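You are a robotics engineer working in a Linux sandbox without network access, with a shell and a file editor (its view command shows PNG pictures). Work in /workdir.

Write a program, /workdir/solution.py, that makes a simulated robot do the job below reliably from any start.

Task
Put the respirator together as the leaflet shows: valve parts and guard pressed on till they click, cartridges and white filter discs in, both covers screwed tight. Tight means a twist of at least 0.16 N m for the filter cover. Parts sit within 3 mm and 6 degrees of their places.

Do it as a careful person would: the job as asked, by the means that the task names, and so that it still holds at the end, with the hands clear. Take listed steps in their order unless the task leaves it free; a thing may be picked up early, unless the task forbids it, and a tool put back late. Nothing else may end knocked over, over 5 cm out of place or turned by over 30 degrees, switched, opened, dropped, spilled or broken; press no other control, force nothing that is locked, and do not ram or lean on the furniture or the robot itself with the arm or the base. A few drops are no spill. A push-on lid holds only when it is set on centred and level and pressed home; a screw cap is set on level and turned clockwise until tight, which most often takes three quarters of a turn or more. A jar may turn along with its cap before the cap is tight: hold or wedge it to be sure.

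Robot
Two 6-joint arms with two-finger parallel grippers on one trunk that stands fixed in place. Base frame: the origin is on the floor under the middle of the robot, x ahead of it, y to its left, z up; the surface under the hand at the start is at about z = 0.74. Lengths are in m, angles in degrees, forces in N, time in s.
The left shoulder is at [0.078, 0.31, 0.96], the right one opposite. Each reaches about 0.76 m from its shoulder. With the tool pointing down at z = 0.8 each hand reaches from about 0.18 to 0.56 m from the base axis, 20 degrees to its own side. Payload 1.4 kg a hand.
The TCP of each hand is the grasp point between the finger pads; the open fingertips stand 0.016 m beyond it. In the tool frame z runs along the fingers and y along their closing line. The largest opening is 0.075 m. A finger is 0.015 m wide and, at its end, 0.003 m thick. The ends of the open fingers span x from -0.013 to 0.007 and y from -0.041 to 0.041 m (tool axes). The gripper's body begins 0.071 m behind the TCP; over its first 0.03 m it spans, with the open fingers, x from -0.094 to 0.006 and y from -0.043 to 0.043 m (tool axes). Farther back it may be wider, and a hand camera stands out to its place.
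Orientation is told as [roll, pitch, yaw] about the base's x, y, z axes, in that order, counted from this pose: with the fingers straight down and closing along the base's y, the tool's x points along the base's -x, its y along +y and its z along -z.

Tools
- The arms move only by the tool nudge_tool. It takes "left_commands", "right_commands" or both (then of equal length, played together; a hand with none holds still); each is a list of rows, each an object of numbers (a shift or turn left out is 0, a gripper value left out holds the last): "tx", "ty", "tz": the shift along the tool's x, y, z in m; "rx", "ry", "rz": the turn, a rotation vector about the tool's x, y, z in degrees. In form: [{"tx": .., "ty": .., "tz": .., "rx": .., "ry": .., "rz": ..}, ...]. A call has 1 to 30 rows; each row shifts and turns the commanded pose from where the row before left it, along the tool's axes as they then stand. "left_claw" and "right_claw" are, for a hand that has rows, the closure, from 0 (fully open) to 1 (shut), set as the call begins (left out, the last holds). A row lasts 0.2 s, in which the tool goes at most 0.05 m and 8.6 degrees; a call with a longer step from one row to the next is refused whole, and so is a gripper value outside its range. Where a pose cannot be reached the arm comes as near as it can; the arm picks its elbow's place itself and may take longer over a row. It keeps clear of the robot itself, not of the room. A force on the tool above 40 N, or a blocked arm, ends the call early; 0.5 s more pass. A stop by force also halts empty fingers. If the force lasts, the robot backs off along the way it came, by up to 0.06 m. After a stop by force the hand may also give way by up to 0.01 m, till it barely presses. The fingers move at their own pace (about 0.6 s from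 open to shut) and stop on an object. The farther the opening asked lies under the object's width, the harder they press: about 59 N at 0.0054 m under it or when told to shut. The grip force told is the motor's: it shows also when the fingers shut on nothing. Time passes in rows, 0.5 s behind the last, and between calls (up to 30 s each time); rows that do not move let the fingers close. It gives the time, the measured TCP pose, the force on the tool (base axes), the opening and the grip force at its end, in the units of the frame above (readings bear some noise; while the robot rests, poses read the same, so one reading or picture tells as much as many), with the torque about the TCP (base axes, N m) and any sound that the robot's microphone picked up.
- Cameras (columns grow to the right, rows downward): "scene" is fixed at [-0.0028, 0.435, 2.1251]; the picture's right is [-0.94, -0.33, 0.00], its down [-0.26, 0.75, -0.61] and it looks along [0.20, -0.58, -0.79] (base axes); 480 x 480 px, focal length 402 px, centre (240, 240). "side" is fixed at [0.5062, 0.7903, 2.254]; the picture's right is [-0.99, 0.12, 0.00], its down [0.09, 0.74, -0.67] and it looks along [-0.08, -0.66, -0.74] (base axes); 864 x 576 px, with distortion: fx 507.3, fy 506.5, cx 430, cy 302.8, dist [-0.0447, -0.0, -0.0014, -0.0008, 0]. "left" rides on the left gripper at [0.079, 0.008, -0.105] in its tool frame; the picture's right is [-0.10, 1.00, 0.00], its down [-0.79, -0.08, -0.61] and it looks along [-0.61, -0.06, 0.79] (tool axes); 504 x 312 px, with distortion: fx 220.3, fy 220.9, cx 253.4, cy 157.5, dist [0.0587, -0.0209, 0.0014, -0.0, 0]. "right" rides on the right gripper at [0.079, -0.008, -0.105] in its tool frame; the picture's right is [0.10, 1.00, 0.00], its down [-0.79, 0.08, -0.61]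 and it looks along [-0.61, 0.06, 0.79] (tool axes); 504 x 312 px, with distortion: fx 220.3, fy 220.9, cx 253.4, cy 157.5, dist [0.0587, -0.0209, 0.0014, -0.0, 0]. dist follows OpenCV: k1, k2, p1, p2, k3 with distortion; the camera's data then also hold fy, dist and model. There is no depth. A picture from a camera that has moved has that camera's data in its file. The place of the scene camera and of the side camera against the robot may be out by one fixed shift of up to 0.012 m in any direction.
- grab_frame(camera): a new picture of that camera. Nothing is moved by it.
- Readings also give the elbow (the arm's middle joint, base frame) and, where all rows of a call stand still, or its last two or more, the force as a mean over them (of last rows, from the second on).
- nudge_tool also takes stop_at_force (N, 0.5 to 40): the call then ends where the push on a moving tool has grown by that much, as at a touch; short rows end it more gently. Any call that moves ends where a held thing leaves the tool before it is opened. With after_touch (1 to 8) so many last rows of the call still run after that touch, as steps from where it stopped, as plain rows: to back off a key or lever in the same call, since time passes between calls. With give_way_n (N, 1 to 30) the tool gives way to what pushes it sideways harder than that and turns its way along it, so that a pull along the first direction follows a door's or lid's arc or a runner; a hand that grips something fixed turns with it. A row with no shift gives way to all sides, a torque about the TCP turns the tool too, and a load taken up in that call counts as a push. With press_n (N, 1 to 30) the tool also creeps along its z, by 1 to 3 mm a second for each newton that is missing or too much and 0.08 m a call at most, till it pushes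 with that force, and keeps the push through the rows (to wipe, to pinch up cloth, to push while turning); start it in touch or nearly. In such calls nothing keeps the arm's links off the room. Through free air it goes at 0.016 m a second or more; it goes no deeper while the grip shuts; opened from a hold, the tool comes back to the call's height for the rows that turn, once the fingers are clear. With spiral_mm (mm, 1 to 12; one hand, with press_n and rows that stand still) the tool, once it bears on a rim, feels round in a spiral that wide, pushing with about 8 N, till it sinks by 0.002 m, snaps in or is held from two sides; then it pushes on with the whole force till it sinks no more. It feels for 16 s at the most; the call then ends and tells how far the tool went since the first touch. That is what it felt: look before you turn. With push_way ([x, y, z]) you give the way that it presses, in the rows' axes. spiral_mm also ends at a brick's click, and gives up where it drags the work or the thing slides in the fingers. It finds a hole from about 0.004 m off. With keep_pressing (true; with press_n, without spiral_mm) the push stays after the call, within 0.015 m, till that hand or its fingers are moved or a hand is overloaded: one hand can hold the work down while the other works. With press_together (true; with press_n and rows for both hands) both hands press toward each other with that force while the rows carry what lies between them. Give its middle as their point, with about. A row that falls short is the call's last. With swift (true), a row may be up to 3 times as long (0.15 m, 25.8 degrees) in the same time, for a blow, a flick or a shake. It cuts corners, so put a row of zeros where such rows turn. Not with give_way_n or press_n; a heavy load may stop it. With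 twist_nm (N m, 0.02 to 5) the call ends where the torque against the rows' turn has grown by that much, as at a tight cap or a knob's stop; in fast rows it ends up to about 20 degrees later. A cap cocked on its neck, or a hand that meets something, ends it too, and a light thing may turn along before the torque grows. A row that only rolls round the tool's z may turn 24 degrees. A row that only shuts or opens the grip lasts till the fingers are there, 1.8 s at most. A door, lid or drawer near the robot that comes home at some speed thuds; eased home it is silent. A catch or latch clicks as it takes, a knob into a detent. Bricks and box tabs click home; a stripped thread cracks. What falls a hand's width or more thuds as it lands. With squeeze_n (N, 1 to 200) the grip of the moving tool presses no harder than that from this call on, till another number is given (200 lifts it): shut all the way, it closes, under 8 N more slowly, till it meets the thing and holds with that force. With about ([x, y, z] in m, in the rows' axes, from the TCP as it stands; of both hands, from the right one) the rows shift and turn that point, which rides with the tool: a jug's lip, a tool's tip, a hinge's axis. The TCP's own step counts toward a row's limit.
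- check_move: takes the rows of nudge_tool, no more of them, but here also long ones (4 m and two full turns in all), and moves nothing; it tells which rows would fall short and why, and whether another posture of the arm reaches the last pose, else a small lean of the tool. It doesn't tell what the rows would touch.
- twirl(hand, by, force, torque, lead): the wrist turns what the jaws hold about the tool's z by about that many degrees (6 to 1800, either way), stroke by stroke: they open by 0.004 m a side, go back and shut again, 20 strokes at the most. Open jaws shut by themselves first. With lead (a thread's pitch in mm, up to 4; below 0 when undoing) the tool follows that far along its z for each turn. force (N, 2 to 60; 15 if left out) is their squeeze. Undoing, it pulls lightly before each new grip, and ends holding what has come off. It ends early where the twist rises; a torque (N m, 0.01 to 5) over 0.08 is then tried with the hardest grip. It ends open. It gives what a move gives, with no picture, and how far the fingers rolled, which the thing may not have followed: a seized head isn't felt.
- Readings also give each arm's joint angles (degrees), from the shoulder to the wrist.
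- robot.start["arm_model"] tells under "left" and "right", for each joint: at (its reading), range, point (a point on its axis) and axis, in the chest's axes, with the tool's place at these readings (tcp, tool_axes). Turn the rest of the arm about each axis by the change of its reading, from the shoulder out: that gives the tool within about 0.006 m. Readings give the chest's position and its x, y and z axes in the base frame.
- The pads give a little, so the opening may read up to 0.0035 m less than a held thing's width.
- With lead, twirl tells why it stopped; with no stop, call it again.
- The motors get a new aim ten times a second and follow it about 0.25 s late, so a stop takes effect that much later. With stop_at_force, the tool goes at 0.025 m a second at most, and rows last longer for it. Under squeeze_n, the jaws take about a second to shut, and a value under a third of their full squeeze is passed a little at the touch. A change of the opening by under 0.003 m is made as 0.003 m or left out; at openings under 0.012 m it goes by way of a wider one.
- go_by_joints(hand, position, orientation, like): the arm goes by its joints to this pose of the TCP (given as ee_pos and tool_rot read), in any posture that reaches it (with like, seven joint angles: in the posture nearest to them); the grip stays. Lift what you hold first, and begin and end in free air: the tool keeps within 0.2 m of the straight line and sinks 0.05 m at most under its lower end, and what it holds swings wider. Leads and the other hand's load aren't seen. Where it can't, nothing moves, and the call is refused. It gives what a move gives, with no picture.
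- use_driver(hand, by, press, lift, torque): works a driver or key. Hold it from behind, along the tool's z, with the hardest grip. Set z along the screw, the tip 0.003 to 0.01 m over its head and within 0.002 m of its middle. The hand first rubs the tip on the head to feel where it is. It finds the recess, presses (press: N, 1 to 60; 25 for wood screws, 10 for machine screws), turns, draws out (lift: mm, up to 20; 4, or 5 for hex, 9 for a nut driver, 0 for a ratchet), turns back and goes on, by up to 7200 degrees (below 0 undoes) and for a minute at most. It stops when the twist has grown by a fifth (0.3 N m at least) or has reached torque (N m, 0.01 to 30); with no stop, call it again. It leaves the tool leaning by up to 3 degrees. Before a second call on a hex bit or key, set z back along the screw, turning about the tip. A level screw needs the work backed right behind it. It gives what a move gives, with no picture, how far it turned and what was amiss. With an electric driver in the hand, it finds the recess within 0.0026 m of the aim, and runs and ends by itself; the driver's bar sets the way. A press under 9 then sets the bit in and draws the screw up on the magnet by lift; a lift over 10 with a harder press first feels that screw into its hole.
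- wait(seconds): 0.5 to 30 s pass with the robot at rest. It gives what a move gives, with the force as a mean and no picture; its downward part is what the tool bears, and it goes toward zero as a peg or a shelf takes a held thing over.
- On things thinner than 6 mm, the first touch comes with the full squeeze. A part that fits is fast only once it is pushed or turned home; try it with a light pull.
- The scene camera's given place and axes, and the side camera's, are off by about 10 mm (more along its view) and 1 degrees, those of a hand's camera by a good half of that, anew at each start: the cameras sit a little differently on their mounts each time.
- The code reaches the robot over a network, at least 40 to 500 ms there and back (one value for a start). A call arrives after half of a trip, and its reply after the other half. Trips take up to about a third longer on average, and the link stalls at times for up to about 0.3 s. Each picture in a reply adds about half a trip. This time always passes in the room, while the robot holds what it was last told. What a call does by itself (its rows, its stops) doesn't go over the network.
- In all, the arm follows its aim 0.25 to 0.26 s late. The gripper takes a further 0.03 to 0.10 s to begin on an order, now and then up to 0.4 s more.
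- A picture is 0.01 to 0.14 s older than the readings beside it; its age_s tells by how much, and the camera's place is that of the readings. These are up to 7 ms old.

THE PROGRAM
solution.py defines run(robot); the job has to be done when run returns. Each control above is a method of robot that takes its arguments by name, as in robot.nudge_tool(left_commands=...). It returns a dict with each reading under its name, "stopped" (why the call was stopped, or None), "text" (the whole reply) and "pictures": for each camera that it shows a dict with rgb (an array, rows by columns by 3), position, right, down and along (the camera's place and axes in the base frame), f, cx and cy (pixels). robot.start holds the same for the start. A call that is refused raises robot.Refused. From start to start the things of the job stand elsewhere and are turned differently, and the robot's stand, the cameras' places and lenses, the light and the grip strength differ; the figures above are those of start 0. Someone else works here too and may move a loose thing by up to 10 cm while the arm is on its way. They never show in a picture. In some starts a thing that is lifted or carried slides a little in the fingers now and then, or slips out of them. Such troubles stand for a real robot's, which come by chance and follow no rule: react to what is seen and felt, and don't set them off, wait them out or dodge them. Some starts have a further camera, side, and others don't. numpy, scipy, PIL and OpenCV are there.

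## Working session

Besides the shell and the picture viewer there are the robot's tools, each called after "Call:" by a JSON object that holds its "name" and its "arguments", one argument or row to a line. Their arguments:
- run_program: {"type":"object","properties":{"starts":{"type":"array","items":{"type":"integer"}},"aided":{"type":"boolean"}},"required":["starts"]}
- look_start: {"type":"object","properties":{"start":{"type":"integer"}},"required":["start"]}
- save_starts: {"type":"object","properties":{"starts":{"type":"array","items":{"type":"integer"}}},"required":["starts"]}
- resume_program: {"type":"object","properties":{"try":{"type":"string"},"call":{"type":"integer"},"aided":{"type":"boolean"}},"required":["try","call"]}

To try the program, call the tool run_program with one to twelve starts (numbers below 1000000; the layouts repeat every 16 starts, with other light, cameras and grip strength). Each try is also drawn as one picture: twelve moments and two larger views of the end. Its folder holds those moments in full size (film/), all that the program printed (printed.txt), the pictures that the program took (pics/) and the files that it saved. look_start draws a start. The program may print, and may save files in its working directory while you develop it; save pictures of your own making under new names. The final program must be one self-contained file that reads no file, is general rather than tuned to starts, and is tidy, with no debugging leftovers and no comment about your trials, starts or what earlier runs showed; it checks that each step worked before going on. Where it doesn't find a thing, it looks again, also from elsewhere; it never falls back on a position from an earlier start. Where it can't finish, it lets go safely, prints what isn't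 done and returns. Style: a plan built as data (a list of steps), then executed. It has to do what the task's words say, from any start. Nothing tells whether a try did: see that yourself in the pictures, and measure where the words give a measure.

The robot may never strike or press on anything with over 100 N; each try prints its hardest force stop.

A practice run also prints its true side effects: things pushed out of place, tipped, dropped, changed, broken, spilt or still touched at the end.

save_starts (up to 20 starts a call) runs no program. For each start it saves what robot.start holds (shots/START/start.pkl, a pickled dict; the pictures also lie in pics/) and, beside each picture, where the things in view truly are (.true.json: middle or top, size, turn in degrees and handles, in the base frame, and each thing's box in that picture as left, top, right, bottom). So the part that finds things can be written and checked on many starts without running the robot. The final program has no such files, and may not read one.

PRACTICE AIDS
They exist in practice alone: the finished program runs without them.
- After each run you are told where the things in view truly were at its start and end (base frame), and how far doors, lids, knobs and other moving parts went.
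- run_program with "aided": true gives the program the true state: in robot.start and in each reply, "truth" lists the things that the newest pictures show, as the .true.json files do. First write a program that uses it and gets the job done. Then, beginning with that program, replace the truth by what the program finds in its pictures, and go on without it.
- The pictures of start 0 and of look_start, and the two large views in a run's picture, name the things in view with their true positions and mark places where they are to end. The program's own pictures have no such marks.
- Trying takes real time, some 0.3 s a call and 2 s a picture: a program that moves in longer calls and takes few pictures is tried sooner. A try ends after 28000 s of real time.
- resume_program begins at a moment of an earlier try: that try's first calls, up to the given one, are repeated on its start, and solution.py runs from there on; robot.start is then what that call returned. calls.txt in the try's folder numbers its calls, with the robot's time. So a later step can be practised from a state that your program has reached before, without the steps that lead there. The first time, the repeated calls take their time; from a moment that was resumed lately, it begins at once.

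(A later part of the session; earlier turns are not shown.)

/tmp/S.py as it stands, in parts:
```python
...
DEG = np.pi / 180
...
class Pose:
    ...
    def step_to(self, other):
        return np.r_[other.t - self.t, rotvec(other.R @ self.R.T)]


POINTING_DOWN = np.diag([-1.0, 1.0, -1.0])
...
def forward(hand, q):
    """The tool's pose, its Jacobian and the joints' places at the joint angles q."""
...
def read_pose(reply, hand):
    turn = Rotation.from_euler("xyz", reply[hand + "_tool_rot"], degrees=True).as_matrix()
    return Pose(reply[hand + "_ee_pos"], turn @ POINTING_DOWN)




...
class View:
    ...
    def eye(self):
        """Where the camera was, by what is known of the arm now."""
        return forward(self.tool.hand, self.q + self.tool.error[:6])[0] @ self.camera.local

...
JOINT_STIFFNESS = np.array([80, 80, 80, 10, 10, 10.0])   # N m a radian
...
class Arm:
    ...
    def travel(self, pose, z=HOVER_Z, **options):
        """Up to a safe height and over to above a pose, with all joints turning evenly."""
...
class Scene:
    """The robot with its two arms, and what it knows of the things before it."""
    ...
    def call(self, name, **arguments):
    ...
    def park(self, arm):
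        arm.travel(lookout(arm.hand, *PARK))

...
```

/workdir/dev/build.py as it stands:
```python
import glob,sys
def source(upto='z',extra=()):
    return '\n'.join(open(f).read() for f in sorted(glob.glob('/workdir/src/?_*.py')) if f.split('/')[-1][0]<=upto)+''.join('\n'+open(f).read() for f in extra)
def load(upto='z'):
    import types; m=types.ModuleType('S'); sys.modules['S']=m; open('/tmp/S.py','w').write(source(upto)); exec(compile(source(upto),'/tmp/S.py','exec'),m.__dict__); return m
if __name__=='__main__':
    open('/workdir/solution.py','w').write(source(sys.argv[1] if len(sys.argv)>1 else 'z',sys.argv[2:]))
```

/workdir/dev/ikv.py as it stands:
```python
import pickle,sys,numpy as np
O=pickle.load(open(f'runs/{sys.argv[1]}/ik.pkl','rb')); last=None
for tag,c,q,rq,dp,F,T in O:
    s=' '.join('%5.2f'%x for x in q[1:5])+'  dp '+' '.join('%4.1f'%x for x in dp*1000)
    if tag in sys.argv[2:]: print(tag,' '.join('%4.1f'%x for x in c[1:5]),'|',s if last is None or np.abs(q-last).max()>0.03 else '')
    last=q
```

```bash
cd /workdir && python3 dev/ikv.py 032_start23 j2 j1 back | grep -v '| $'
```

```text
back  0.0  0.0  3.0  0.0 | -0.04 -0.02  2.20  0.11  dp  3.7 -0.2  0.3
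back  0.0  0.0  0.0  0.0 | -0.02  0.33  0.42  0.09  dp -3.0  1.2 -1.4
back  0.0  0.0  0.0  3.0 | -0.07  0.34  0.07  2.21  dp -1.9 -0.2 -1.0
back  0.0  0.0  0.0  0.0 | -0.14  0.49 -0.10  0.41  dp -0.9  2.2 -1.2
j2  0.0  0.1  0.0  0.0 | -0.08  0.39 -0.07  0.32  dp -0.4  1.6 -0.8
j2  0.0  0.5  0.0  0.0 | -0.16  0.65 -0.15  0.32  dp  0.5  1.0  0.4
j2  0.0  0.6  0.0  0.0 | -0.08  0.80 -0.08  0.20  dp  0.1  1.6 -0.3
j2  0.0  0.8  0.0  0.0 | -0.11  0.86 -0.12  0.20  dp  0.6  0.8  0.5
j2  0.0  0.9  0.0  0.0 | -0.13  0.99 -0.02  0.28  dp -0.0  0.6  0.5
j2  0.0  1.3  0.0  0.0 | -0.14  1.04 -0.05  0.29  dp  1.6 -0.2  2.2
j2  0.0  1.5  0.0  0.0 | -0.13  1.10 -0.03  0.29  dp  2.0 -0.5  2.7
j2  0.0  1.6  0.0  0.0 | -0.15  1.54 -0.05  0.26  dp  0.7  0.3  1.3
j2  0.0  1.8  0.0  0.0 | -0.18  2.00 -0.18  0.25  dp  0.1  0.3  0.4
j2  0.0  1.9  0.0  0.0 | -0.13  1.82  0.34  0.22  dp -0.8  0.8  1.2
j2  0.0  2.0  0.0  0.0 | -0.13  1.80  0.37  0.23  dp -0.4  0.4  1.7
j2  0.0  1.9  0.0  0.0 | -0.11  1.78  0.38  0.21  dp -0.9  0.4  1.3
j2  0.0  1.8  0.0  0.0 | -0.07  1.32  0.50  0.22  dp  0.2  0.2  2.6
j2  0.0  1.7  0.0  0.0 | -0.09  1.33  0.40  0.24  dp  0.3  0.6  2.2
j2  0.0  1.5  0.0  0.0 | -0.07  1.30  0.41  0.25  dp -0.7  0.4  1.4
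j2  0.0  1.4  0.0  0.0 | -0.02  0.78  0.68  0.25  dp  0.1  0.5  2.8
j2  0.0  1.2  0.0  0.0 |  0.01  0.73  0.70  0.26  dp -0.8  0.5  1.9
j2  0.0  1.0  0.0  0.0 | -0.00  0.73  0.52  0.25  dp -0.9  0.4  1.1
j2  0.0  0.9  0.0  0.0 | -0.03  0.77  0.50  0.26  dp -1.4  0.6  0.7
j2  0.0  0.8  0.0  0.0 |  0.02  0.70  0.53  0.26  dp -1.6  1.0  0.3
j2  0.0  0.7  0.0  0.0 |  0.04  0.48  0.52  0.27  dp -1.0  1.1  0.6
j2  0.0  0.6  0.0  0.0 |  0.01  0.23  0.59  0.30  dp -0.9  0.2  1.5
j2  0.0  0.5  0.0  0.0 | -0.08 -0.16  0.67  0.01  dp -0.0 -0.4  3.5
j2  0.0  0.4  0.0  0.0 | -0.04 -0.18  0.64  0.12  dp -0.0  0.3  2.8
j2  0.0  0.3  0.0  0.0 | -0.06 -0.13  0.63  0.12  dp -0.6  0.5  2.3
j2  0.0  0.2  0.0  0.0 | -0.03 -0.18  0.64  0.11  dp -1.1  0.1  1.9
j2  0.0  0.1  0.0  0.0 | -0.04 -0.16  0.64  0.12  dp -1.4  0.6  1.4
j2  0.0  0.0  0.0  0.0 | -0.02 -0.29  0.54  0.01  dp -1.0  0.1  1.4
j2  0.0 -0.1  0.0  0.0 | -0.01 -0.32  0.56  0.01  dp -1.3  0.5  1.0
j2  0.0 -0.2  0.0  0.0 |  0.00 -0.34  0.57  0.03  dp -1.6  0.7  0.6
j2  0.0 -0.3  0.0  0.0 | -0.06 -0.34  0.44  0.03  dp -1.3  1.0  0.6
j2  0.0 -0.4  0.0  0.0 | -0.04 -0.38  0.45  0.03  dp -1.7  1.1  0.2
j2  0.0 -0.5  0.0  0.0 | -0.02 -0.43  0.49  0.02  dp -1.9  1.7 -0.2
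j2  0.0 -0.6  0.0  0.0 | -0.06 -0.77  0.46  0.04  dp -0.8  1.2  1.1
j2  0.0 -0.7  0.0  0.0 | -0.05 -0.81  0.49  0.04  dp -1.2  1.3  0.8
j2  0.0 -0.8  0.0  0.0 | -0.11 -0.70  0.24  0.06  dp -1.1  0.9  0.3
j2  0.0 -1.0  0.0  0.0 | -0.11 -0.73  0.27  0.06  dp -1.9  1.2 -0.5
back  0.0  3.0  0.0  0.0 | -0.11  2.20  0.34 -0.01  dp  2.5 -0.0  4.3
back  0.0  0.0  0.0  0.0 | -0.02  0.61  0.43 -0.02  dp -4.2  1.7 -2.6
j1  0.2  0.0  0.0  0.0 | -0.03  0.60  0.35 -0.02  dp -3.6  1.9 -1.1
j1  0.3  0.0  0.0  0.0 | -0.00 -0.09  0.62  0.00  dp -1.8  1.0  2.6
j1  0.6  0.0  0.0  0.0 |  0.01 -0.10  0.62  0.02  dp -1.6  0.5  4.8
j1  0.7  0.0  0.0  0.0 | -0.01  0.10  0.54 -0.01  dp -1.7  1.4  4.7
j1  0.8  0.0  0.0  0.0 | -0.03  0.16  0.50 -0.01  dp -2.1  0.6  5.3
j1  1.0  0.0  0.0  0.0 | -0.02  0.16  0.49  0.00  dp -1.7  0.8  6.7
j1  1.1  0.0  0.0  0.0 |  0.25  0.05  0.52 -0.01  dp -1.5  0.8  5.9
j1  1.3  0.0  0.0  0.0 |  0.39  0.13  0.50  0.09  dp -1.7  0.8  6.0
j1  1.5  0.0  0.0  0.0 |  0.72 -0.06  0.57  0.08  dp -1.3  0.5  6.0
j1  1.7  0.0  0.0  0.0 |  0.83  0.15  0.44  0.06  dp -1.8  0.3  5.6
j1  1.9  0.0  0.0  0.0 |  1.02  0.14  0.47  0.05  dp -1.9  0.0  5.8
j1  2.0  0.0  0.0  0.0 |  1.06  0.10  0.47  0.05  dp -1.6  0.2  6.4
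j1  1.7  0.0  0.0  0.0 |  1.13 -0.18  0.58  0.04  dp -1.0  0.6  4.9
j1  1.6  0.0  0.0  0.0 |  1.15 -0.23  0.61  0.06  dp -1.0  0.6  4.3
j1  1.4  0.0  0.0  0.0 |  1.17 -0.28  0.63  0.05  dp -1.0  0.7  2.8
j1  1.2  0.0  0.0  0.0 |  1.07 -0.20  0.55  0.06  dp -1.2  0.6  1.8
j1  1.1  0.0  0.0  0.0 |  1.01 -0.10  0.32  0.07  dp -0.6  0.7  1.0
j1  0.7  0.0  0.0  0.0 |  1.00 -0.09  0.33  0.07  dp -1.0  0.7 -1.8
j1  0.4  0.0  0.0  0.0 |  0.70  0.06  0.26 -0.03  dp -1.4  1.0 -2.5
j1  0.3  0.0  0.0  0.0 |  0.68  0.07  0.28 -0.03  dp -1.8  0.5 -3.1
j1  0.2  0.0  0.0  0.0 |  0.68  0.07  0.27 -0.02  dp -1.8  0.7 -3.9
j1  0.0  0.0  0.0  0.0 |  0.75 -0.11  0.39 -0.03  dp -1.8  0.3 -5.0
j1 -0.1  0.0  0.0  0.0 |  0.63  0.06  0.23 -0.01  dp -1.8  0.6 -5.7
j1 -0.2  0.0  0.0  0.0 |  0.64 -0.11  0.50 -0.02  dp -2.1  1.1 -5.7
j1 -0.3  0.0  0.0  0.0 |  0.53  0.05  0.35 -0.02  dp -2.1  1.1 -6.3
j1 -0.4  0.0  0.0  0.0 | -0.12 -0.00  0.35  0.02  dp -1.5  0.8 -2.1
j1 -0.6  0.0  0.0  0.0 | -0.12 -0.02  0.37  0.03  dp -1.4  1.4 -3.5
j1 -0.7  0.0  0.0  0.0 | -0.11 -0.07  0.40  0.03  dp -1.5  1.2 -4.1
j1 -0.8  0.0  0.0  0.0 | -0.13 -0.08  0.44  0.02  dp -1.5  1.7 -4.6
j1 -0.9  0.0  0.0  0.0 | -0.21 -0.04  0.39 -0.02  dp -1.4  1.8 -5.0
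j1 -1.0  0.0  0.0  0.0 | -0.16 -0.14  0.54 -0.02  dp -1.8  1.7 -5.6
back  3.0  0.0  0.0  0.0 |  1.86 -0.15  0.43 -0.12  dp  0.3  0.4  9.1
back  0.0  0.0  0.0  0.0 |  0.99 -0.10  0.45 -0.07  dp -1.9  1.4 -6.8
```

```bash
cd /workdir && cat > dev/ikv2.py <<'E'
import sys; sys.path.insert(0,'/workdir/dev')
import build,pickle; S=build.load('z'); from S import *
O=pickle.load(open(f'runs/{sys.argv[1]}/ik.pkl','rb')); q0=np.array([20,38,68,62,87,3])*DEG
for i,(tag,c,q,rq,dp,F,T) in enumerate(O):
    J=forward('left',q0+q*DEG)[1]; tau=-J.T@np.r_[F,T]
    lag=tau/JOINT_STIFFNESS/DEG
    if tag in sys.argv[2:] and (i%2==0 or tag=='back'): print(tag,' '.join('%4.1f'%x for x in c[1:5]),'|',' '.join('%5.2f'%x for x in q[1:5]),'| lag',' '.join('%5.2f'%x for x in lag[:5]),'| dev',' '.join('%5.2f'%x for x in (q+lag-c)[:5]))
E
python3 dev/ikv2.py 032_start23 j3 j2 j1 back
```

```text
j3  0.0  0.0  0.1  0.0 | -0.08  0.58 -0.28  0.14 | lag -0.02 -0.02 -0.11 -0.82 -0.28 | dev -0.14 -0.10  0.47 -1.19 -0.14
j3  0.0  0.0  0.3  0.0 | -0.09  0.59 -0.28  0.26 | lag -0.01 -0.55 -0.62 -2.46 -0.18 | dev -0.04 -0.64 -0.03 -3.04  0.09
j3  0.0  0.0  0.5  0.0 | -0.11  0.60 -0.27  0.26 | lag -0.02 -0.10  0.04  1.02  0.03 | dev -0.07 -0.21  0.64  0.26  0.29
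j3  0.0  0.0  0.7  0.0 | -0.13  0.58  0.48  0.21 | lag  0.03 -0.63 -0.93 -4.62 -0.23 | dev -0.06 -0.76 -0.35 -4.84 -0.02
j3  0.0  0.0  0.9  0.0 | -0.13  0.58  0.48  0.21 | lag  0.06  0.10  0.43  3.17 -0.14 | dev -0.03 -0.03  1.01  2.75  0.07
j3  0.0  0.0  1.1  0.0 | -0.15  0.60  0.48  0.21 | lag -0.03 -0.56 -0.69 -2.84 -0.04 | dev -0.11 -0.71 -0.09 -3.46  0.18
j3  0.0  0.0  1.3  0.0 | -0.01 -0.01  1.35  0.29 | lag -0.06 -0.77 -1.55 -9.12  0.11 | dev -0.06 -0.78 -1.56 -9.06  0.40
j3  0.0  0.0  1.5  0.0 |  0.01 -0.08  1.41  0.28 | lag -0.06 -0.45 -0.74 -3.76  0.15 | dev -0.08 -0.45 -0.82 -3.85  0.43
j3  0.0  0.0  1.7  0.0 | -0.00 -0.09  1.42  0.29 | lag  0.13 -0.13 -0.11 -0.25 -0.43 | dev  0.14 -0.13 -0.20 -0.53 -0.14
j3  0.0  0.0  1.9  0.0 | -0.02 -0.01  1.66  0.27 | lag  0.00 -0.22 -0.21 -0.64 -0.03 | dev  0.02 -0.24 -0.22 -0.87  0.25
j3  0.0  0.0  1.9  0.0 | -0.02 -0.01  1.66  0.27 | lag  0.08 -0.10 -0.15 -0.74 -0.48 | dev  0.09 -0.12 -0.16 -0.98 -0.21
j3  0.0  0.0  1.7  0.0 | -0.02 -0.03  1.69  0.27 | lag  0.06 -0.07 -0.15 -0.92 -0.29 | dev  0.08 -0.10 -0.18 -0.93 -0.02
j3  0.0  0.0  1.5  0.0 |  0.02 -0.10  1.82  0.26 | lag  0.10 -0.55 -0.87 -4.49 -0.48 | dev  0.17 -0.52 -0.98 -4.17 -0.22
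j3  0.0  0.0  1.3  0.0 | -0.12  0.08  1.36  0.18 | lag  0.04  0.47  0.84  4.64 -0.05 | dev  0.02  0.35  0.92  4.70  0.13
j3  0.0  0.0  1.1  0.0 | -0.10  0.05  1.37  0.19 | lag  0.13 -0.19 -0.28 -1.43 -0.52 | dev  0.14 -0.29 -0.22 -1.15 -0.33
j3  0.0  0.0  0.9  0.0 | -0.03 -0.08  1.24  0.20 | lag  0.04  0.15  0.32  1.91 -0.15 | dev  0.06  0.12  0.25  2.25  0.06
j3  0.0  0.0  0.7  0.0 |  0.01 -0.15  1.27  0.19 | lag  0.03 -0.41 -0.69 -3.77 -0.12 | dev  0.10 -0.40 -0.84 -3.20  0.08
j3  0.0  0.0  0.5  0.0 |  0.03 -0.50  1.20  0.22 | lag -0.10 -0.75 -1.49 -8.99  0.18 | dev -0.08 -0.72 -1.99 -8.29  0.40
j3  0.0  0.0  0.3  0.0 | -0.05 -0.33  0.61  0.25 | lag -0.01  0.47  0.80  4.24  0.15 | dev -0.02  0.42  0.47  4.55  0.39
j3  0.0  0.0  0.1  0.0 |  0.06 -0.50  0.77  0.24 | lag  0.07 -0.06 -0.14 -0.94 -0.28 | dev  0.06 -0.00 -0.63 -0.27 -0.04
j3  0.0  0.0 -0.1  0.0 | -0.13 -0.17  0.23  0.16 | lag  0.09  0.18  0.50  3.24 -0.29 | dev  0.07  0.06  0.33  3.57 -0.13
j3  0.0  0.0 -0.3  0.0 | -0.07 -0.19  0.19  0.16 | lag  0.04  0.25  0.17 -0.07 -0.10 | dev  0.01  0.17 -0.03  0.43  0.06
j3  0.0  0.0 -0.5  0.0 | -0.03 -0.27 -0.07  0.19 | lag -0.13  0.15  0.25  1.33  0.52 | dev -0.21  0.11 -0.02  1.77  0.71
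j3  0.0  0.0 -0.7  0.0 | -0.01 -0.29 -0.08  0.19 | lag -0.13 -0.35 -0.77 -4.80  0.13 | dev -0.17 -0.36 -1.06 -4.18  0.33
j3  0.0  0.0 -0.9  0.0 | -0.01 -0.33 -0.33  0.16 | lag -0.07  0.33  0.51  2.50  0.40 | dev -0.12  0.32  0.18  3.07  0.57
back  0.0  0.0  3.0  0.0 | -0.04 -0.02  2.20  0.11 | lag -0.07  0.58  1.18  7.39  0.29 | dev -0.16  0.54  1.16  6.59  0.40
back  0.0  0.0  0.0  0.0 | -0.02  0.33  0.42  0.09 | lag  0.02 -0.12 -0.26 -1.77 -0.13 | dev  0.04 -0.14  0.08 -1.36 -0.04
back  0.0  0.0  0.0  3.0 | -0.07  0.34  0.07  2.21 | lag -0.02 -0.33 -0.56 -3.04  0.41 | dev -0.20 -0.39 -0.22 -2.97 -0.38
back  0.0  0.0  0.0  0.0 | -0.14  0.49 -0.10  0.41 | lag -0.11 -0.13 -0.20 -1.19  0.07 | dev -0.18 -0.27  0.29 -1.29  0.48
j2  0.0  0.1  0.0  0.0 | -0.08  0.39 -0.07  0.32 | lag -0.05 -0.23 -0.57 -3.68 -0.16 | dev -0.11 -0.30 -0.28 -3.74  0.16
j2  0.0  0.3  0.0  0.0 | -0.08  0.40 -0.07  0.31 | lag -0.00  0.16  0.23  1.15 -0.28 | dev -0.07  0.07  0.33  1.08  0.03
j2  0.0  0.5  0.0  0.0 | -0.16  0.65 -0.15  0.32 | lag  0.12  0.53  1.09  6.46 -0.57 | dev  0.10  0.37  1.24  6.31 -0.25
j2  0.0  0.7  0.0  0.0 | -0.09  0.82 -0.09  0.20 | lag  0.07  0.06  0.15  0.94 -0.44 | dev -0.07 -0.03  0.27  0.85 -0.24
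j2  0.0  0.9  0.0  0.0 | -0.13  0.99 -0.02  0.28 | lag  0.11 -0.09 -0.29 -1.96 -0.33 | dev  0.15 -0.22 -0.20 -1.97 -0.05
j2  0.0  1.1  0.0  0.0 | -0.12  1.00 -0.03  0.29 | lag  0.10 -0.03 -0.32 -2.47 -0.30 | dev  0.15 -0.15 -0.42 -2.50 -0.01
j2  0.0  1.3  0.0  0.0 | -0.14  1.04 -0.05  0.29 | lag -0.06  0.07  0.06  0.03  0.16 | dev -0.00 -0.07 -0.21 -0.02  0.44
j2  0.0  1.5  0.0  0.0 | -0.13  1.10 -0.03  0.29 | lag  0.02  0.65  0.83  3.75 -0.01 | dev  0.09  0.52  0.42  3.72  0.28
j2  0.0  1.7  0.0  0.0 | -0.15  1.54 -0.05  0.26 | lag -0.01  0.24  0.31  1.40  0.09 | dev  0.02  0.09  0.15  1.35  0.35
j2  0.0  1.9  0.0  0.0 | -0.13  1.82  0.34  0.22 | lag -0.02 -0.43 -0.85 -4.79 -0.40 | dev -0.01 -0.56 -0.92 -4.45 -0.18
j2  0.0  1.9  0.0  0.0 | -0.11  1.78  0.38  0.21 | lag  0.08 -0.62 -1.21 -7.13 -0.45 | dev  0.16 -0.73 -1.33 -6.75 -0.24
j2  0.0  1.7  0.0  0.0 | -0.09  1.33  0.40  0.24 | lag  0.06  0.20  0.21  0.68 -0.05 | dev  0.06  0.11 -0.16  1.08  0.19
j2  0.0  1.5  0.0  0.0 | -0.07  1.30  0.41  0.25 | lag  0.09 -0.37 -0.82 -5.08 -0.45 | dev  0.16 -0.44 -1.02 -4.66 -0.20
j2  0.0  1.3  0.0  0.0 | -0.02  0.78  0.68  0.25 | lag -0.03 -0.25 -0.52 -3.12  0.16 | dev  0.01 -0.27 -1.04 -2.44  0.41
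j2  0.0  1.1  0.0  0.0 |  0.01  0.73  0.70  0.26 | lag -0.07 -0.30 -0.67 -4.27  0.21 | dev -0.00 -0.29 -1.03 -3.57  0.47
j2  0.0  0.9  0.0  0.0 | -0.03  0.77  0.50  0.26 | lag  0.08  0.16  0.30  1.70  0.01 | dev  0.17  0.13  0.17  2.20  0.27
j2  0.0  0.7  0.0  0.0 |  0.04  0.48  0.52  0.27 | lag -0.04 -0.60 -1.26 -7.70  0.30 | dev -0.03 -0.56 -1.47 -7.18  0.57
j2  0.0  0.5  0.0  0.0 | -0.08 -0.16  0.67  0.01 | lag -0.09 -0.20 -0.45 -3.04 -0.11 | dev -0.03 -0.28 -1.11 -2.37 -0.10
j2  0.0  0.3  0.0  0.0 | -0.06 -0.13  0.63  0.12 | lag -0.01  0.37  0.53  2.46  0.11 | dev -0.01  0.31  0.10  3.09  0.23
j2  0.0  0.1  0.0  0.0 | -0.04 -0.16  0.64  0.12 | lag -0.00 -0.60 -1.02 -5.81 -0.21 | dev  0.03 -0.64 -1.29 -5.17 -0.09
j2  0.0 -0.1  0.0  0.0 | -0.01 -0.32  0.56  0.01 | lag -0.01 -0.05 -0.06 -0.26 -0.03 | dev -0.00 -0.06 -0.28  0.30 -0.02
j2  0.0 -0.3  0.0  0.0 | -0.06 -0.34  0.44  0.03 | lag -0.11 -0.79 -1.29 -7.05  0.06 | dev -0.16 -0.85 -1.34 -6.61  0.09
j2  0.0 -0.5  0.0  0.0 | -0.02 -0.43  0.49  0.02 | lag -0.20 -0.70 -1.06 -5.42  0.32 | dev -0.31 -0.73 -0.99 -4.93  0.34
j2  0.0 -0.7  0.0  0.0 | -0.05 -0.81  0.49  0.04 | lag  0.04 -0.58 -0.96 -5.29 -0.36 | dev -0.04 -0.64 -1.07 -4.80 -0.32
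j2  0.0 -0.9  0.0  0.0 | -0.14 -0.68  0.25  0.06 | lag -0.06  0.32  0.72  4.67  0.15 | dev -0.09  0.18  0.94  4.92  0.21
back  0.0  3.0  0.0  0.0 | -0.11  2.20  0.34 -0.01 | lag  0.02  0.54  0.95  5.32 -0.09 | dev -0.09  0.43  0.15  5.66 -0.10
back  0.0  0.0  0.0  0.0 | -0.02  0.61  0.43 -0.02 | lag -0.01 -0.68 -0.88 -4.11 -0.25 | dev -0.05 -0.70 -0.26 -3.67 -0.27
j1  0.1  0.0  0.0  0.0 | -0.02  0.59  0.45 -0.02 | lag -0.04 -0.22 -0.19 -0.71  0.15 | dev -0.08 -0.34  0.40 -0.25  0.13
j1  0.3  0.0  0.0  0.0 | -0.00 -0.09  0.62  0.00 | lag -0.01 -0.68 -1.35 -7.97 -0.28 | dev -0.04 -0.99 -1.44 -7.35 -0.28
j1  0.5  0.0  0.0  0.0 |  0.00 -0.12  0.65  0.01 | lag -0.13  0.04 -0.00 -0.15  0.38 | dev -0.15 -0.45 -0.12  0.49  0.39
j1  0.7  0.0  0.0  0.0 | -0.01  0.10  0.54 -0.01 | lag -0.11 -0.07 -0.29 -2.18  0.28 | dev -0.20 -0.79 -0.19 -1.64  0.27
j1  0.9  0.0  0.0  0.0 | -0.02  0.17  0.48 -0.01 | lag -0.02 -0.25 -0.65 -4.37  0.04 | dev -0.03 -1.18 -0.48 -3.88  0.02
j1  1.1  0.0  0.0  0.0 |  0.25  0.05  0.52 -0.01 | lag  0.04 -0.35 -0.98 -6.61 -0.19 | dev  0.00 -1.20 -0.93 -6.09 -0.21
j1  1.3  0.0  0.0  0.0 |  0.39  0.13  0.50  0.09 | lag -0.07 -0.46 -1.18 -7.80  0.01 | dev -0.07 -1.37 -1.05 -7.30  0.10
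j1  1.5  0.0  0.0  0.0 |  0.72 -0.06  0.57  0.08 | lag -0.10 -0.52 -1.31 -8.62  0.02 | dev -0.07 -1.30 -1.37 -8.04  0.10
j1  1.7  0.0  0.0  0.0 |  0.83  0.15  0.44  0.06 | lag  0.06 -0.49 -1.21 -7.89 -0.38 | dev  0.12 -1.35 -1.06 -7.45 -0.33
j1  1.9  0.0  0.0  0.0 |  1.02  0.14  0.47  0.05 | lag  0.07 -0.52 -1.28 -8.32 -0.33 | dev  0.16 -1.39 -1.14 -7.85 -0.27
j1  1.9  0.0  0.0  0.0 |  1.06  0.10  0.47  0.05 | lag  0.12 -0.30 -0.76 -5.07 -0.62 | dev  0.18 -1.14 -0.65 -4.60 -0.57
j1  1.7  0.0  0.0  0.0 |  1.13 -0.18  0.58  0.04 | lag  0.00 -0.85 -1.72 -10.23 -0.25 | dev -0.01 -1.42 -1.90 -9.64 -0.21
j1  1.5  0.0  0.0  0.0 |  1.15 -0.23  0.61  0.06 | lag -0.08 -0.37 -0.77 -4.65  0.13 | dev -0.10 -0.72 -1.00 -4.03  0.18
j1  1.3  0.0  0.0  0.0 |  1.17 -0.30  0.65  0.05 | lag -0.10 -0.26 -0.60 -3.87  0.02 | dev -0.12 -0.38 -0.90 -3.21  0.08
j1  1.1  0.0  0.0  0.0 |  1.01 -0.10  0.32  0.07 | lag  0.13  0.36  0.87  5.52 -0.19 | dev  0.09  0.27  0.77  5.84 -0.12
j1  0.9  0.0  0.0  0.0 |  1.02 -0.11  0.32  0.07 | lag -0.07  0.12  0.41  2.86  0.16 | dev -0.09  0.24  0.30  3.18  0.23
j1  0.7  0.0  0.0  0.0 |  1.00 -0.09  0.33  0.07 | lag -0.04  0.50  1.12  7.05  0.02 | dev -0.06  0.80  1.03  7.37  0.09
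j1  0.5  0.0  0.0  0.0 |  0.99 -0.13  0.37  0.07 | lag -0.10 -0.18  0.13  2.10  0.17 | dev -0.12  0.31  0.00  2.47  0.24
j1  0.3  0.0  0.0  0.0 |  0.68  0.07  0.28 -0.03 | lag -0.02  0.04  0.36  2.84  0.12 | dev -0.00  0.42  0.43  3.12  0.09
j1  0.1  0.0  0.0  0.0 |  0.66  0.07  0.30 -0.02 | lag -0.06 -0.54 -0.42 -0.75  0.11 | dev -0.07  0.02 -0.35 -0.45  0.09
j1 -0.1  0.0  0.0  0.0 |  0.63  0.06  0.23 -0.01 | lag  0.02 -0.23  0.13  2.50 -0.21 | dev  0.02  0.50  0.19  2.73 -0.22
j1 -0.3  0.0  0.0  0.0 |  0.53  0.05  0.35 -0.02 | lag -0.09 -0.31  0.12  2.78  0.35 | dev -0.14  0.52  0.17  3.12  0.33
j1 -0.5  0.0  0.0  0.0 | -0.12 -0.02  0.37  0.02 | lag  0.00  0.48  1.12  7.10 -0.18 | dev -0.03  0.86  1.10  7.48 -0.15
j1 -0.7  0.0  0.0  0.0 | -0.11 -0.07  0.40  0.03 | lag  0.05 -0.33 -0.18  0.10 -0.31 | dev -0.03  0.27 -0.25  0.51 -0.28
j1 -0.9  0.0  0.0  0.0 | -0.21 -0.04  0.39 -0.02 | lag -0.01 -0.11  0.66  6.28  0.10 | dev -0.15  0.58  0.61  6.67  0.09
back  3.0  0.0  0.0  0.0 |  1.86 -0.15  0.43 -0.12 | lag  0.04  0.09 -0.54 -5.13 -0.46 | dev -0.04 -1.05 -0.69 -4.70 -0.58
back  0.0  0.0  0.0  0.0 |  0.99 -0.10  0.45 -0.07 | lag  0.09 -0.40 -0.05  1.81 -0.51 | dev -0.01  0.59 -0.15  2.25 -0.57
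```

```bash
cd /workdir && cat > dev/p_ik.py <<'E'
import pickle
def run(robot):
    sc=Scene(robot); arm=sc.arms['left']; out=[]
    q0=np.array([20,38,68,62,87,3])*DEG
    arm.travel(forward('left',q0)[0],z=0.88)
    def go(tag,q):
        p=forward('left',q)[0]; t=sc.reply['time']
        r=sc.call('go_by_joints',hand='left',position=p.t.tolist(),orientation=Rotation.from_matrix(p.R@POINTING_DOWN).as_euler('xyz',degrees=True).tolist(),like=np.insert(q/DEG,2,0).tolist())
        out.append((tag,(q-q0)/DEG,(arm.tool.q-q0)/DEG,np.delete(r['left_joint angles'],2)-q0/DEG,np.array(r['left_ee_pos'])-p.t,r['time']-t,r['left_torque']))
    go('back',q0); print(sc.reply['text'])
    for j in (3,4,2,1):
        for x in [*np.arange(0.1,2.05,0.1),*np.arange(1.9,-1.05,-0.1)]:
            go('j%d'%j,q0+np.eye(6)[j]*x*DEG)
        go('back',q0+np.eye(6)[j]*3*DEG); go('back',q0)
    pickle.dump(out,open('ik.pkl','wb')); print([round(o[5],1) for o in out[::10]])
E
python3 dev/build.py z dev/p_ik.py
```

```text
(no output)
```

Call:
{"name": "run_program", "arguments": {
  "starts": [23]
}}

```text
start 23: the program ran to its end; ended at 172 s after 211 calls; force stops 0; side effects: none; picture: runs/033_start23/film.png
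truly, at the start (base frame, m): respirator facepiece middle [0.506, -0.087, 0.787], turned 91.0 degrees; filter cartridge middle [0.481, 0.075, 0.761], turned -79.0 degrees; white filter disc middle [0.42, 0.215, 0.758], turned -90.0 degrees; filter cartridge middle [0.372, -0.224, 0.761], turned -114.0 degrees; white filter disc middle [0.42, -0.315, 0.758], turned -90.0 degrees; valve seat middle [0.4, 0.044, 0.76], turned 140.0 degrees; orange valve disc middle [0.383, -0.07, 0.754], turned -5.0 degrees; valve guard middle [0.375, -0.125, 0.765], turned -90.0 degrees; blue valve disc middle [0.302, 0.028, 0.746], turned -164.0 degrees; filter cover middle [0.451, 0.308, 0.761], turned 72.0 degrees; blue valve disc middle [0.461, -0.426, 0.746], turned 93.0 degrees; filter cover middle [0.641, -0.325, 0.762], turned -130.0 degrees; respirator board middle [0.47, -0.05, 0.748], turned -90.0 degrees
truly, at the end (base frame, m): respirator facepiece middle [0.506, -0.087, 0.787], turned 91.0 degrees; filter cartridge middle [0.481, 0.075, 0.761], turned -79.0 degrees; white filter disc middle [0.42, 0.215, 0.758], turned -90.0 degrees; filter cartridge middle [0.372, -0.224, 0.761], turned -114.0 degrees; white filter disc middle [0.42, -0.315, 0.758], turned -90.0 degrees; valve seat middle [0.4, 0.044, 0.76], turned 140.0 degrees; orange valve disc middle [0.383, -0.07, 0.754], turned -5.0 degrees; valve guard middle [0.375, -0.125, 0.765], turned -90.0 degrees; blue valve disc middle [0.302, 0.028, 0.746], turned -164.0 degrees; filter cover middle [0.451, 0.308, 0.761], turned 72.0 degrees; blue valve disc middle [0.461, -0.426, 0.746], turned 93.0 degrees; filter cover middle [0.641, -0.325, 0.762], turned -130.0 degrees; respirator board middle [0.47, -0.05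, 0.748], turned -90.0 degrees; respirator leaflet middle [0.754, -0.042, 0.873], turned -91.0 degrees
time: 5.6
left_ee_pos: [0.4704, 0.1397, 0.9128]
left_tool_rot: [-3.5, -11.6, -16.9]
left_ft_force: [-4.8, 1.3, -1.7]
left_torque: [0.06, -0.05, 0.0]
left_gripper_width: 0.0751
left_grip_force: 0.1
left_joint angles: [20.0, 38.0, 0.0, 68.4, 61.8, 87.1, 3.0]
left_elbow: [0.231, 0.2379, 1.1679]
right_ee_pos: [0.2994, -0.144, 1.0269]
right_tool_rot: [0.7, 0.0, 0.3]
right_ft_force: [-0.1, -0.8, 0.2]
right_torque: [0.02, -0.05, 0.0]
right_gripper_width: 0.0751
right_grip_force: 0.1
right_joint angles: [28.6, 12.0, 0.0, 80.5, 87.1, 89.4, 28.3]
right_elbow: [0.1261, -0.264, 1.2179]
chest position: [0.0, -0.0, 0.96]
chest axes: [[1.0, 0.0, 0.0], [0.0, 1.0, 0.0], [0.0, 0.0, 1.0]]
[0.8, 0.8, 0.8, 0.8, 0.8, 0.8, 0.8, 0.8, 0.8, 0.8, 0.7, 0.9, 0.8, 0.8, 0.8, 0.8, 0.8, 0.8, 0.8, 0.7, 0.8]
```

```bash
cd /workdir && python3 dev/ikv.py 033_start23 j3 j4 j2 j1 back | grep -v '| $'
```

```text
back  0.0  0.0  0.0  0.0 |  0.01  0.33 -0.10  0.12  dp -0.7  1.0 -1.5
j3  0.0  0.0  0.1  0.0 | -0.11  0.53 -0.28  0.12  dp -0.3  1.0 -1.5
j3  0.0  0.0  0.2  0.0 | -0.04  0.38 -0.10  0.21  dp -0.2  0.5 -1.4
j3  0.0  0.0  0.4  0.0 | -0.13  0.48 -0.21  0.22  dp  0.9  0.8 -1.2
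j3  0.0  0.0  0.5  0.0 | -0.03  0.37 -0.09  0.21  dp  1.1  0.3 -1.4
j3  0.0  0.0  0.6  0.0 | -0.01  0.32  0.53  0.17  dp -0.8  1.1 -1.4
j3  0.0  0.0  0.8  0.0 |  0.01  0.24  0.59  0.17  dp  0.1  0.8 -1.2
j3  0.0  0.0  0.9  0.0 | -0.02  0.34  0.53  0.17  dp  0.4  0.7 -1.4
j3  0.0  0.0  1.1  0.0 | -0.03  0.36  1.01  0.26  dp -1.0  0.7 -1.4
j3  0.0  0.0  1.2  0.0 |  0.03  0.24  1.17  0.26  dp -0.8  0.6 -1.3
j3  0.0  0.0  1.3  0.0 | -0.07  0.39  1.02  0.26  dp -0.3  0.6 -1.2
j3  0.0  0.0  1.5  0.0 | -0.07  0.38  1.03  0.25  dp  0.4  0.1 -1.2
j3  0.0  0.0  1.6  0.0 | -0.10  0.39  1.05  0.26  dp  0.8  0.2 -1.0
j3  0.0  0.0  1.7  0.0 |  0.04  0.20  1.70  0.22  dp -0.7  0.8 -1.2
j3  0.0  0.0  1.8  0.0 |  0.03  0.20  1.71  0.22  dp -0.5  0.2 -1.1
j3  0.0  0.0  1.9  0.0 |  0.02  0.19  1.73  0.23  dp -0.0  0.4 -1.0
j3  0.0  0.0  1.8  0.0 |  0.01  0.20  1.74  0.22  dp -0.6  0.2 -0.9
j3  0.0  0.0  1.7  0.0 |  0.01  0.16  1.77  0.23  dp -0.8  0.8 -0.8
j3  0.0  0.0  1.5  0.0 |  0.01  0.17  1.67  0.23  dp -1.2  1.0 -0.8
j3  0.0  0.0  1.3  0.0 | -0.01  0.20  1.66  0.22  dp -2.2  0.9 -0.8
j3  0.0  0.0  1.2  0.0 |  0.03  0.14  1.68  0.23  dp -2.4  1.2 -0.8
j3  0.0  0.0  1.0  0.0 | -0.02  0.19  1.17  0.26  dp -1.3  1.0 -0.8
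j3  0.0  0.0  0.6  0.0 |  0.01  0.15  1.19  0.26  dp -2.9  1.3 -0.8
j3  0.0  0.0  0.5  0.0 | -0.01 -0.10  1.15  0.16  dp -2.2  0.7  0.4
j3  0.0  0.0  0.4  0.0 | -0.08  0.03  0.99  0.18  dp -2.4  1.0  0.4
j3  0.0  0.0  0.3  0.0 | -0.05 -0.02  1.01  0.18  dp -2.6  1.3  0.4
j3  0.0  0.0  0.1  0.0 | -0.02 -0.11  0.37  0.22  dp -0.5  0.5  0.6
j3  0.0  0.0 -0.3  0.0 |  0.12 -0.30  0.52  0.21  dp -2.0  1.1  0.3
j3  0.0  0.0 -0.4  0.0 |  0.03 -0.19  0.40  0.21  dp -2.3  1.2  0.5
j3  0.0  0.0 -0.6  0.0 |  0.05 -0.22 -0.19  0.14  dp -0.6  0.7  0.6
j3  0.0  0.0 -0.8  0.0 |  0.00 -0.13 -0.34  0.16  dp -1.3  0.5  0.4
j3  0.0  0.0 -0.9  0.0 |  0.01 -0.16 -0.31  0.15  dp -1.6  0.8  0.5
back  0.0  0.0  3.0  0.0 | -0.01  0.11  2.14  0.21  dp  2.8 -1.5 -0.5
back  0.0  0.0  0.0  0.0 | -0.00  0.11  0.63  0.08  dp -2.9  1.2 -0.5
j4  0.0  0.0  0.0  0.1 | -0.01  0.11  0.53  0.09  dp -2.6  0.9 -0.5
j4  0.0  0.0  0.0  0.3 | -0.02  0.11  0.54  0.09  dp -2.6  0.9 -0.4
j4  0.0  0.0  0.0  0.5 |  0.01  0.05  0.58  0.28  dp -2.7  0.5 -0.3
j4  0.0  0.0  0.0  0.6 |  0.02  0.01  0.61  0.29  dp -2.8  0.1 -0.2
j4  0.0  0.0  0.0  0.7 | -0.09  0.20  0.44  0.29  dp -2.9 -0.2 -0.2
j4  0.0  0.0  0.0  0.8 | -0.07  0.16  0.45  0.29  dp -2.9 -0.4 -0.2
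j4  0.0  0.0  0.0  0.9 | -0.06  0.14  0.47  0.38  dp -2.8 -0.2 -0.2
j4  0.0  0.0  0.0  1.1 | -0.03  0.10  0.49  0.38  dp -2.9 -0.7 -0.2
j4  0.0  0.0  0.0  1.2 | -0.01  0.06  0.43  1.01  dp -2.0  0.5 -0.2
j4  0.0  0.0  0.0  1.3 | -0.01  0.04  0.45  1.00  dp -2.3 -0.3 -0.1
j4  0.0  0.0  0.0  1.5 | -0.01 -0.00  0.40  1.11  dp -2.0 -0.6  0.1
j4  0.0  0.0  0.0  1.6 | -0.00  0.03  0.36  1.10  dp -2.0 -0.7 -0.1
j4  0.0  0.0  0.0  1.7 | -0.01  0.04  0.35  1.11  dp -2.0 -0.7 -0.1
j4  0.0  0.0  0.0  1.9 |  0.05 -0.07  0.34  1.72  dp -1.4 -0.5 -0.1
j4  0.0  0.0  0.0  2.0 |  0.02  0.00  0.29  1.61  dp -1.6 -0.8 -0.2
j4  0.0  0.0  0.0  1.7 | -0.11  0.30 -0.08  1.52  dp -0.8  0.3 -0.5
j4  0.0  0.0  0.0  1.6 | -0.09  0.27 -0.07  1.62  dp -0.7  0.4 -0.6
j4  0.0  0.0  0.0  1.5 | -0.11  0.31 -0.09  1.62  dp -0.7  0.7 -0.6
j4  0.0  0.0  0.0  1.4 | -0.12  0.28 -0.05  1.63  dp -0.8  0.4 -0.4
j4  0.0  0.0  0.0  1.3 | -0.03  0.19  0.04  1.31  dp -0.6  1.1 -0.6
j4  0.0  0.0  0.0  1.2 | -0.02  0.13  0.09  1.31  dp -0.5  1.3 -0.4
j4  0.0  0.0  0.0  0.9 |  0.05 -0.04  0.18  1.32  dp -0.3  1.0 -0.3
j4  0.0  0.0  0.0  0.8 |  0.06 -0.05  0.18  1.21  dp -0.1  1.4 -0.3
j4  0.0  0.0  0.0  0.7 |  0.06 -0.08  0.21  1.22  dp -0.1  1.3 -0.2
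j4  0.0  0.0  0.0  0.4 | -0.08  0.20  0.04  0.62  dp -0.5  1.5 -0.4
j4  0.0  0.0  0.0  0.3 | -0.06  0.14  0.08  0.62  dp -0.3  1.7 -0.3
j4  0.0  0.0  0.0  0.2 | -0.06  0.14  0.08  0.61  dp -0.4  1.5 -0.3
j4  0.0  0.0  0.0  0.0 |  0.09 -0.10  0.17  0.62  dp  0.2  1.5 -0.3
j4  0.0  0.0  0.0 -0.1 |  0.09 -0.13  0.19  0.52  dp  0.2  1.4 -0.3
j4  0.0  0.0  0.0 -0.3 |  0.02  0.00  0.10 -0.07  dp -0.2  0.8 -0.2
j4  0.0  0.0  0.0 -0.4 |  0.04 -0.06  0.14 -0.07  dp  0.0  1.0 -0.1
j4  0.0  0.0  0.0 -0.6 |  0.05 -0.10  0.17 -0.08  dp  0.1  1.3 -0.1
j4  0.0  0.0  0.0 -0.7 |  0.03 -0.03  0.13 -0.08  dp  0.1  1.5 -0.2
j4  0.0  0.0  0.0 -0.9 | -0.01  0.03  0.07 -0.68  dp  0.0  1.3 -0.1
j4  0.0  0.0  0.0 -1.0 |  0.00  0.01  0.08 -0.67  dp  0.0  1.1 -0.1
back  0.0  0.0  0.0  3.0 |  0.02  0.01  0.03  2.53  dp -0.4 -0.7 -0.2
back  0.0  0.0  0.0  0.0 |  0.08 -0.07  0.14  0.42  dp -0.0  1.0 -0.3
j2  0.0  0.1  0.0  0.0 | -0.06  0.10 -0.00  0.44  dp  0.4  1.0  0.3
j2  0.0  0.3  0.0  0.0 |  0.02  0.03  0.10  0.43  dp  0.9  0.4  1.0
j2  0.0  0.4  0.0  0.0 | -0.05  0.32  0.08  0.42  dp  0.6  1.3  0.7
j2  0.0  0.5  0.0  0.0 |  0.03  0.26  0.16  0.32  dp  1.0  1.5  0.8
j2  0.0  0.6  0.0  0.0 | -0.06  0.67 -0.07  0.30  dp  0.5  1.2  0.1
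j2  0.0  0.7  0.0  0.0 |  0.03  0.52  0.09  0.30  dp  0.8  1.1  0.5
j2  0.0  0.8  0.0  0.0 | -0.00  0.80  0.04  0.17  dp  0.3  1.4 -0.0
j2  0.0  0.9  0.0  0.0 | -0.03  0.86  0.02  0.18  dp  0.6  1.1  0.4
j2  0.0  1.0  0.0  0.0 | -0.04  1.47 -0.28  0.38  dp -0.7  0.6 -1.9
j2  0.0  1.1  0.0  0.0 | -0.03  1.43 -0.16  0.26  dp -0.5  1.0 -1.3
j2  0.0  1.2  0.0  0.0 | -0.04  1.40 -0.12  0.26  dp -0.2  0.6 -0.7
j2  0.0  1.3  0.0  0.0 | -0.07  1.46 -0.16  0.05  dp  0.4  0.9 -0.2
j2  0.0  1.4  0.0  0.0 | -0.07  1.46 -0.16  0.06  dp  0.7  0.5  0.2
j2  0.0  1.5  0.0  0.0 | -0.03  1.50 -0.13  0.05  dp  0.9  0.7  0.3
j2  0.0  1.6  0.0  0.0 | -0.07  1.83 -0.22  0.15  dp -0.1 -0.0 -0.5
j2  0.0  1.8  0.0  0.0 | -0.07  1.83 -0.22  0.14  dp  0.9 -0.0  0.4
j2  0.0  1.9  0.0  0.0 | -0.03  1.86 -0.10  0.13  dp  0.7  0.2  0.3
j2  0.0  1.9  0.0  0.0 | -0.04  1.89 -0.11  0.13  dp  0.6  0.1  0.3
j2  0.0  1.6  0.0  0.0 |  0.01  1.78  0.04  0.13  dp -0.9  0.7 -0.9
j2  0.0  1.5  0.0  0.0 |  0.03  1.74  0.06  0.13  dp -1.2  0.8 -1.3
j2  0.0  1.4  0.0  0.0 | -0.03  1.83 -0.06  0.13  dp -1.4  1.0 -1.7
j2  0.0  1.3  0.0  0.0 | -0.04  1.84 -0.07  0.15  dp -1.8  1.1 -2.1
j2  0.0  1.2  0.0  0.0 |  0.04  1.50  0.09  0.15  dp -1.5  1.2 -1.7
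j2  0.0  1.1  0.0  0.0 | -0.12  1.60 -0.05  0.16  dp -1.7  1.1 -1.4
j2  0.0  1.0  0.0  0.0 | -0.01  1.45  0.09  0.16  dp -2.1  1.3 -2.0
j2  0.0  0.9  0.0  0.0 | -0.01  1.22  0.02  0.17  dp -1.2  1.1 -1.4
j2  0.0  0.6  0.0  0.0 | -0.05  0.98  0.00  0.08  dp -1.4  1.0 -1.3
j2  0.0  0.5  0.0  0.0 | -0.14  1.06 -0.09  0.09  dp -1.7  1.2 -1.5
j2  0.0  0.4  0.0  0.0 | -0.14  1.10 -0.13  0.09  dp -2.1  1.3 -2.1
j2  0.0  0.3  0.0  0.0 | -0.03  0.83  0.03  0.09  dp -2.2  1.3 -2.2
j2  0.0  0.2  0.0  0.0 | -0.11  0.60 -0.06  0.11  dp -1.2  0.9 -1.0
j2  0.0  0.1  0.0  0.0 |  0.01  0.43  0.09  0.11  dp -1.6  1.1 -1.6
j2  0.0  0.0  0.0  0.0 | -0.08  0.54 -0.02  0.11  dp -1.9  1.2 -1.8
j2  0.0 -0.1  0.0  0.0 |  0.00  0.38  0.05  0.11  dp -2.0  1.3 -2.2
j2  0.0 -0.2  0.0  0.0 |  0.05 -0.17  0.15  0.14  dp -0.6  0.6 -0.5
j2  0.0 -0.3  0.0  0.0 |  0.07 -0.21  0.17  0.14  dp -0.9  0.8 -1.0
j2  0.0 -0.4  0.0  0.0 |  0.07 -0.22  0.09  0.14  dp -1.0  0.8 -1.3
j2  0.0 -0.7  0.0  0.0 | -0.00 -0.65  0.19  0.06  dp -0.8  0.7 -0.2
j2  0.0 -0.9  0.0  0.0 |  0.04 -0.72  0.21  0.05  dp -1.4  1.1 -1.1
back  0.0  3.0  0.0  0.0 |  0.02  1.96  0.35  0.01  dp  3.2 -0.8  4.4
back  0.0  0.0  0.0  0.0 | -0.01  0.67  0.07 -0.00  dp -3.0  1.2 -2.9
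j1  0.1  0.0  0.0  0.0 |  0.02  0.63  0.08 -0.00  dp -2.8  1.2 -2.2
j1  0.4  0.0  0.0  0.0 | -0.05  0.73 -0.06  0.00  dp -2.4  1.1  0.0
j1  0.5  0.0  0.0  0.0 |  0.12  0.28  0.13  0.01  dp -1.3  0.7  1.5
j1  0.6  0.0  0.0  0.0 |  0.14  0.22  0.17  0.01  dp -1.1  0.7  2.4
j1  1.0  0.0  0.0  0.0 |  0.33  0.13  0.17  0.11  dp -0.6  0.4  4.3
j1  1.1  0.0  0.0  0.0 |  0.33  0.17  0.13  0.11  dp -0.5  0.4  4.8
j1  1.2  0.0  0.0  0.0 |  0.30  0.25 -0.12  0.12  dp  0.3  0.2  5.5
j1  1.3  0.0  0.0  0.0 |  0.39  0.12  0.02  0.11  dp  0.3  0.1  6.1
j1  1.4  0.0  0.0  0.0 |  0.91  0.16  0.06  0.08  dp -0.3  0.5  2.8
j1  1.8  0.0  0.0  0.0 |  0.91  0.21 -0.09  0.08  dp  0.4  0.3  5.6
j1  1.9  0.0  0.0  0.0 |  1.22  0.17  0.04  0.06  dp -0.1  0.5  4.2
j1  2.0  0.0  0.0  0.0 |  1.35  0.08  0.11  0.05  dp  0.0  0.5  4.4
j1  1.6  0.0  0.0  0.0 |  1.35 -0.04  0.13  0.05  dp  0.1  0.6  2.0
j1  1.5  0.0  0.0  0.0 |  1.36 -0.02  0.09  0.05  dp  0.1  0.6  1.1
j1  1.2  0.0  0.0  0.0 |  1.41 -0.17  0.29  0.05  dp -0.4  0.8 -0.8
j1  1.1  0.0  0.0  0.0 |  1.34 -0.10  0.09  0.06  dp -0.0  0.4 -1.4
j1  0.8  0.0  0.0  0.0 |  1.22  0.09 -0.07  0.07  dp -0.3  0.6 -3.5
j1  0.7  0.0  0.0  0.0 |  1.24  0.02 -0.03  0.07  dp -0.2  0.6 -4.1
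j1  0.6  0.0  0.0  0.0 |  1.33 -0.14  0.15  0.06  dp -0.4  0.7 -4.7
j1  0.4  0.0  0.0  0.0 |  1.27 -0.09  0.05  0.07  dp -0.4  0.6 -6.0
j1  0.2  0.0  0.0  0.0 |  1.29 -0.14  0.09  0.07  dp -0.5  0.8 -7.4
j1  0.0  0.0  0.0  0.0 |  1.26 -0.15  0.22  0.06  dp -1.1  0.9 -8.6
j1 -0.1  0.0  0.0  0.0 |  0.79 -0.04 -0.02 -0.01  dp -0.3  0.6 -6.4
j1 -0.4  0.0  0.0  0.0 |  0.82 -0.13  0.04 -0.01  dp -0.4  0.6 -8.4
j1 -0.5  0.0  0.0  0.0 |  0.87 -0.24  0.20 -0.02  dp -0.7  0.8 -9.0
j1 -0.6  0.0  0.0  0.0 |  0.08 -0.12  0.07  0.04  dp -0.2  0.2 -4.5
j1 -0.7  0.0  0.0  0.0 |  0.06 -0.07  0.04  0.03  dp -0.3  0.4 -5.3
j1 -0.8  0.0  0.0  0.0 |  0.07 -0.12  0.07  0.03  dp -0.3  0.5 -5.9
j1 -0.9  0.0  0.0  0.0 |  0.03 -0.07  0.07  0.03  dp -0.4  0.8 -6.6
j1 -1.0  0.0  0.0  0.0 |  0.05 -0.19  0.17  0.02  dp -0.4  0.8 -6.9
back  3.0  0.0  0.0  0.0 |  2.05 -0.04  0.02  0.12  dp  1.1 -0.4  7.1
back  0.0  0.0  0.0  0.0 |  1.24  0.09 -0.10  0.07  dp -1.2 -0.2 -9.5
```

```bash
cd /workdir && cat > dev/p_ik.py <<'E'
import pickle
def run(robot):
    sc=Scene(robot); out=[]; rng=np.random.default_rng(int(1e4*robot.start['left_ee_pos'][0]))
    for hand,q0 in (('left',[20,38,68,62,87,3]),('right',[10,15,100,66,90,40])):
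        arm=sc.arms[hand]; q0=np.array(q0)*DEG
        arm.travel(forward(hand,q0)[0],z=0.88)
        J=lambda:np.delete(sc.reply[hand+'_joint angles'],2)*DEG
        for i in range(110):
            q=J(); s=rng.uniform(0.2,1.7,6)*np.array([0.7,1.4,0.9,1,1,1])*DEG*np.where(rng.random(6)<0.5+(q0-q)/(4*DEG),1,-1)
            s*=np.array([[0,0,0,1,1,0],[1,0,1,0,0,1],[0,1,0,0,0,0],[0,0,0,1,1,0],[0,0,0,1,1,0]][i%5])
            p=forward(hand,q+s)[0]; p0=read_pose(sc.reply,hand)
            sc.call('go_by_joints',hand=hand,position=p.t.tolist(),orientation=Rotation.from_matrix(p.R@POINTING_DOWN).as_euler('xyz',degrees=True).tolist(),like=np.insert((q+s)/DEG,2,0).tolist())
            out.append((hand,q/DEG,s/DEG,(J()-q)/DEG,p0.step_to(read_pose(sc.reply,hand)),(J()-arm.tool.q)/DEG))
        arm.command_known=False; arm.command=read_pose(sc.reply,hand); sc.park(arm)
    pickle.dump(out,open('ik.pkl','wb'))
E
python3 dev/build.py z dev/p_ik.py
```

```text
(no output)
```

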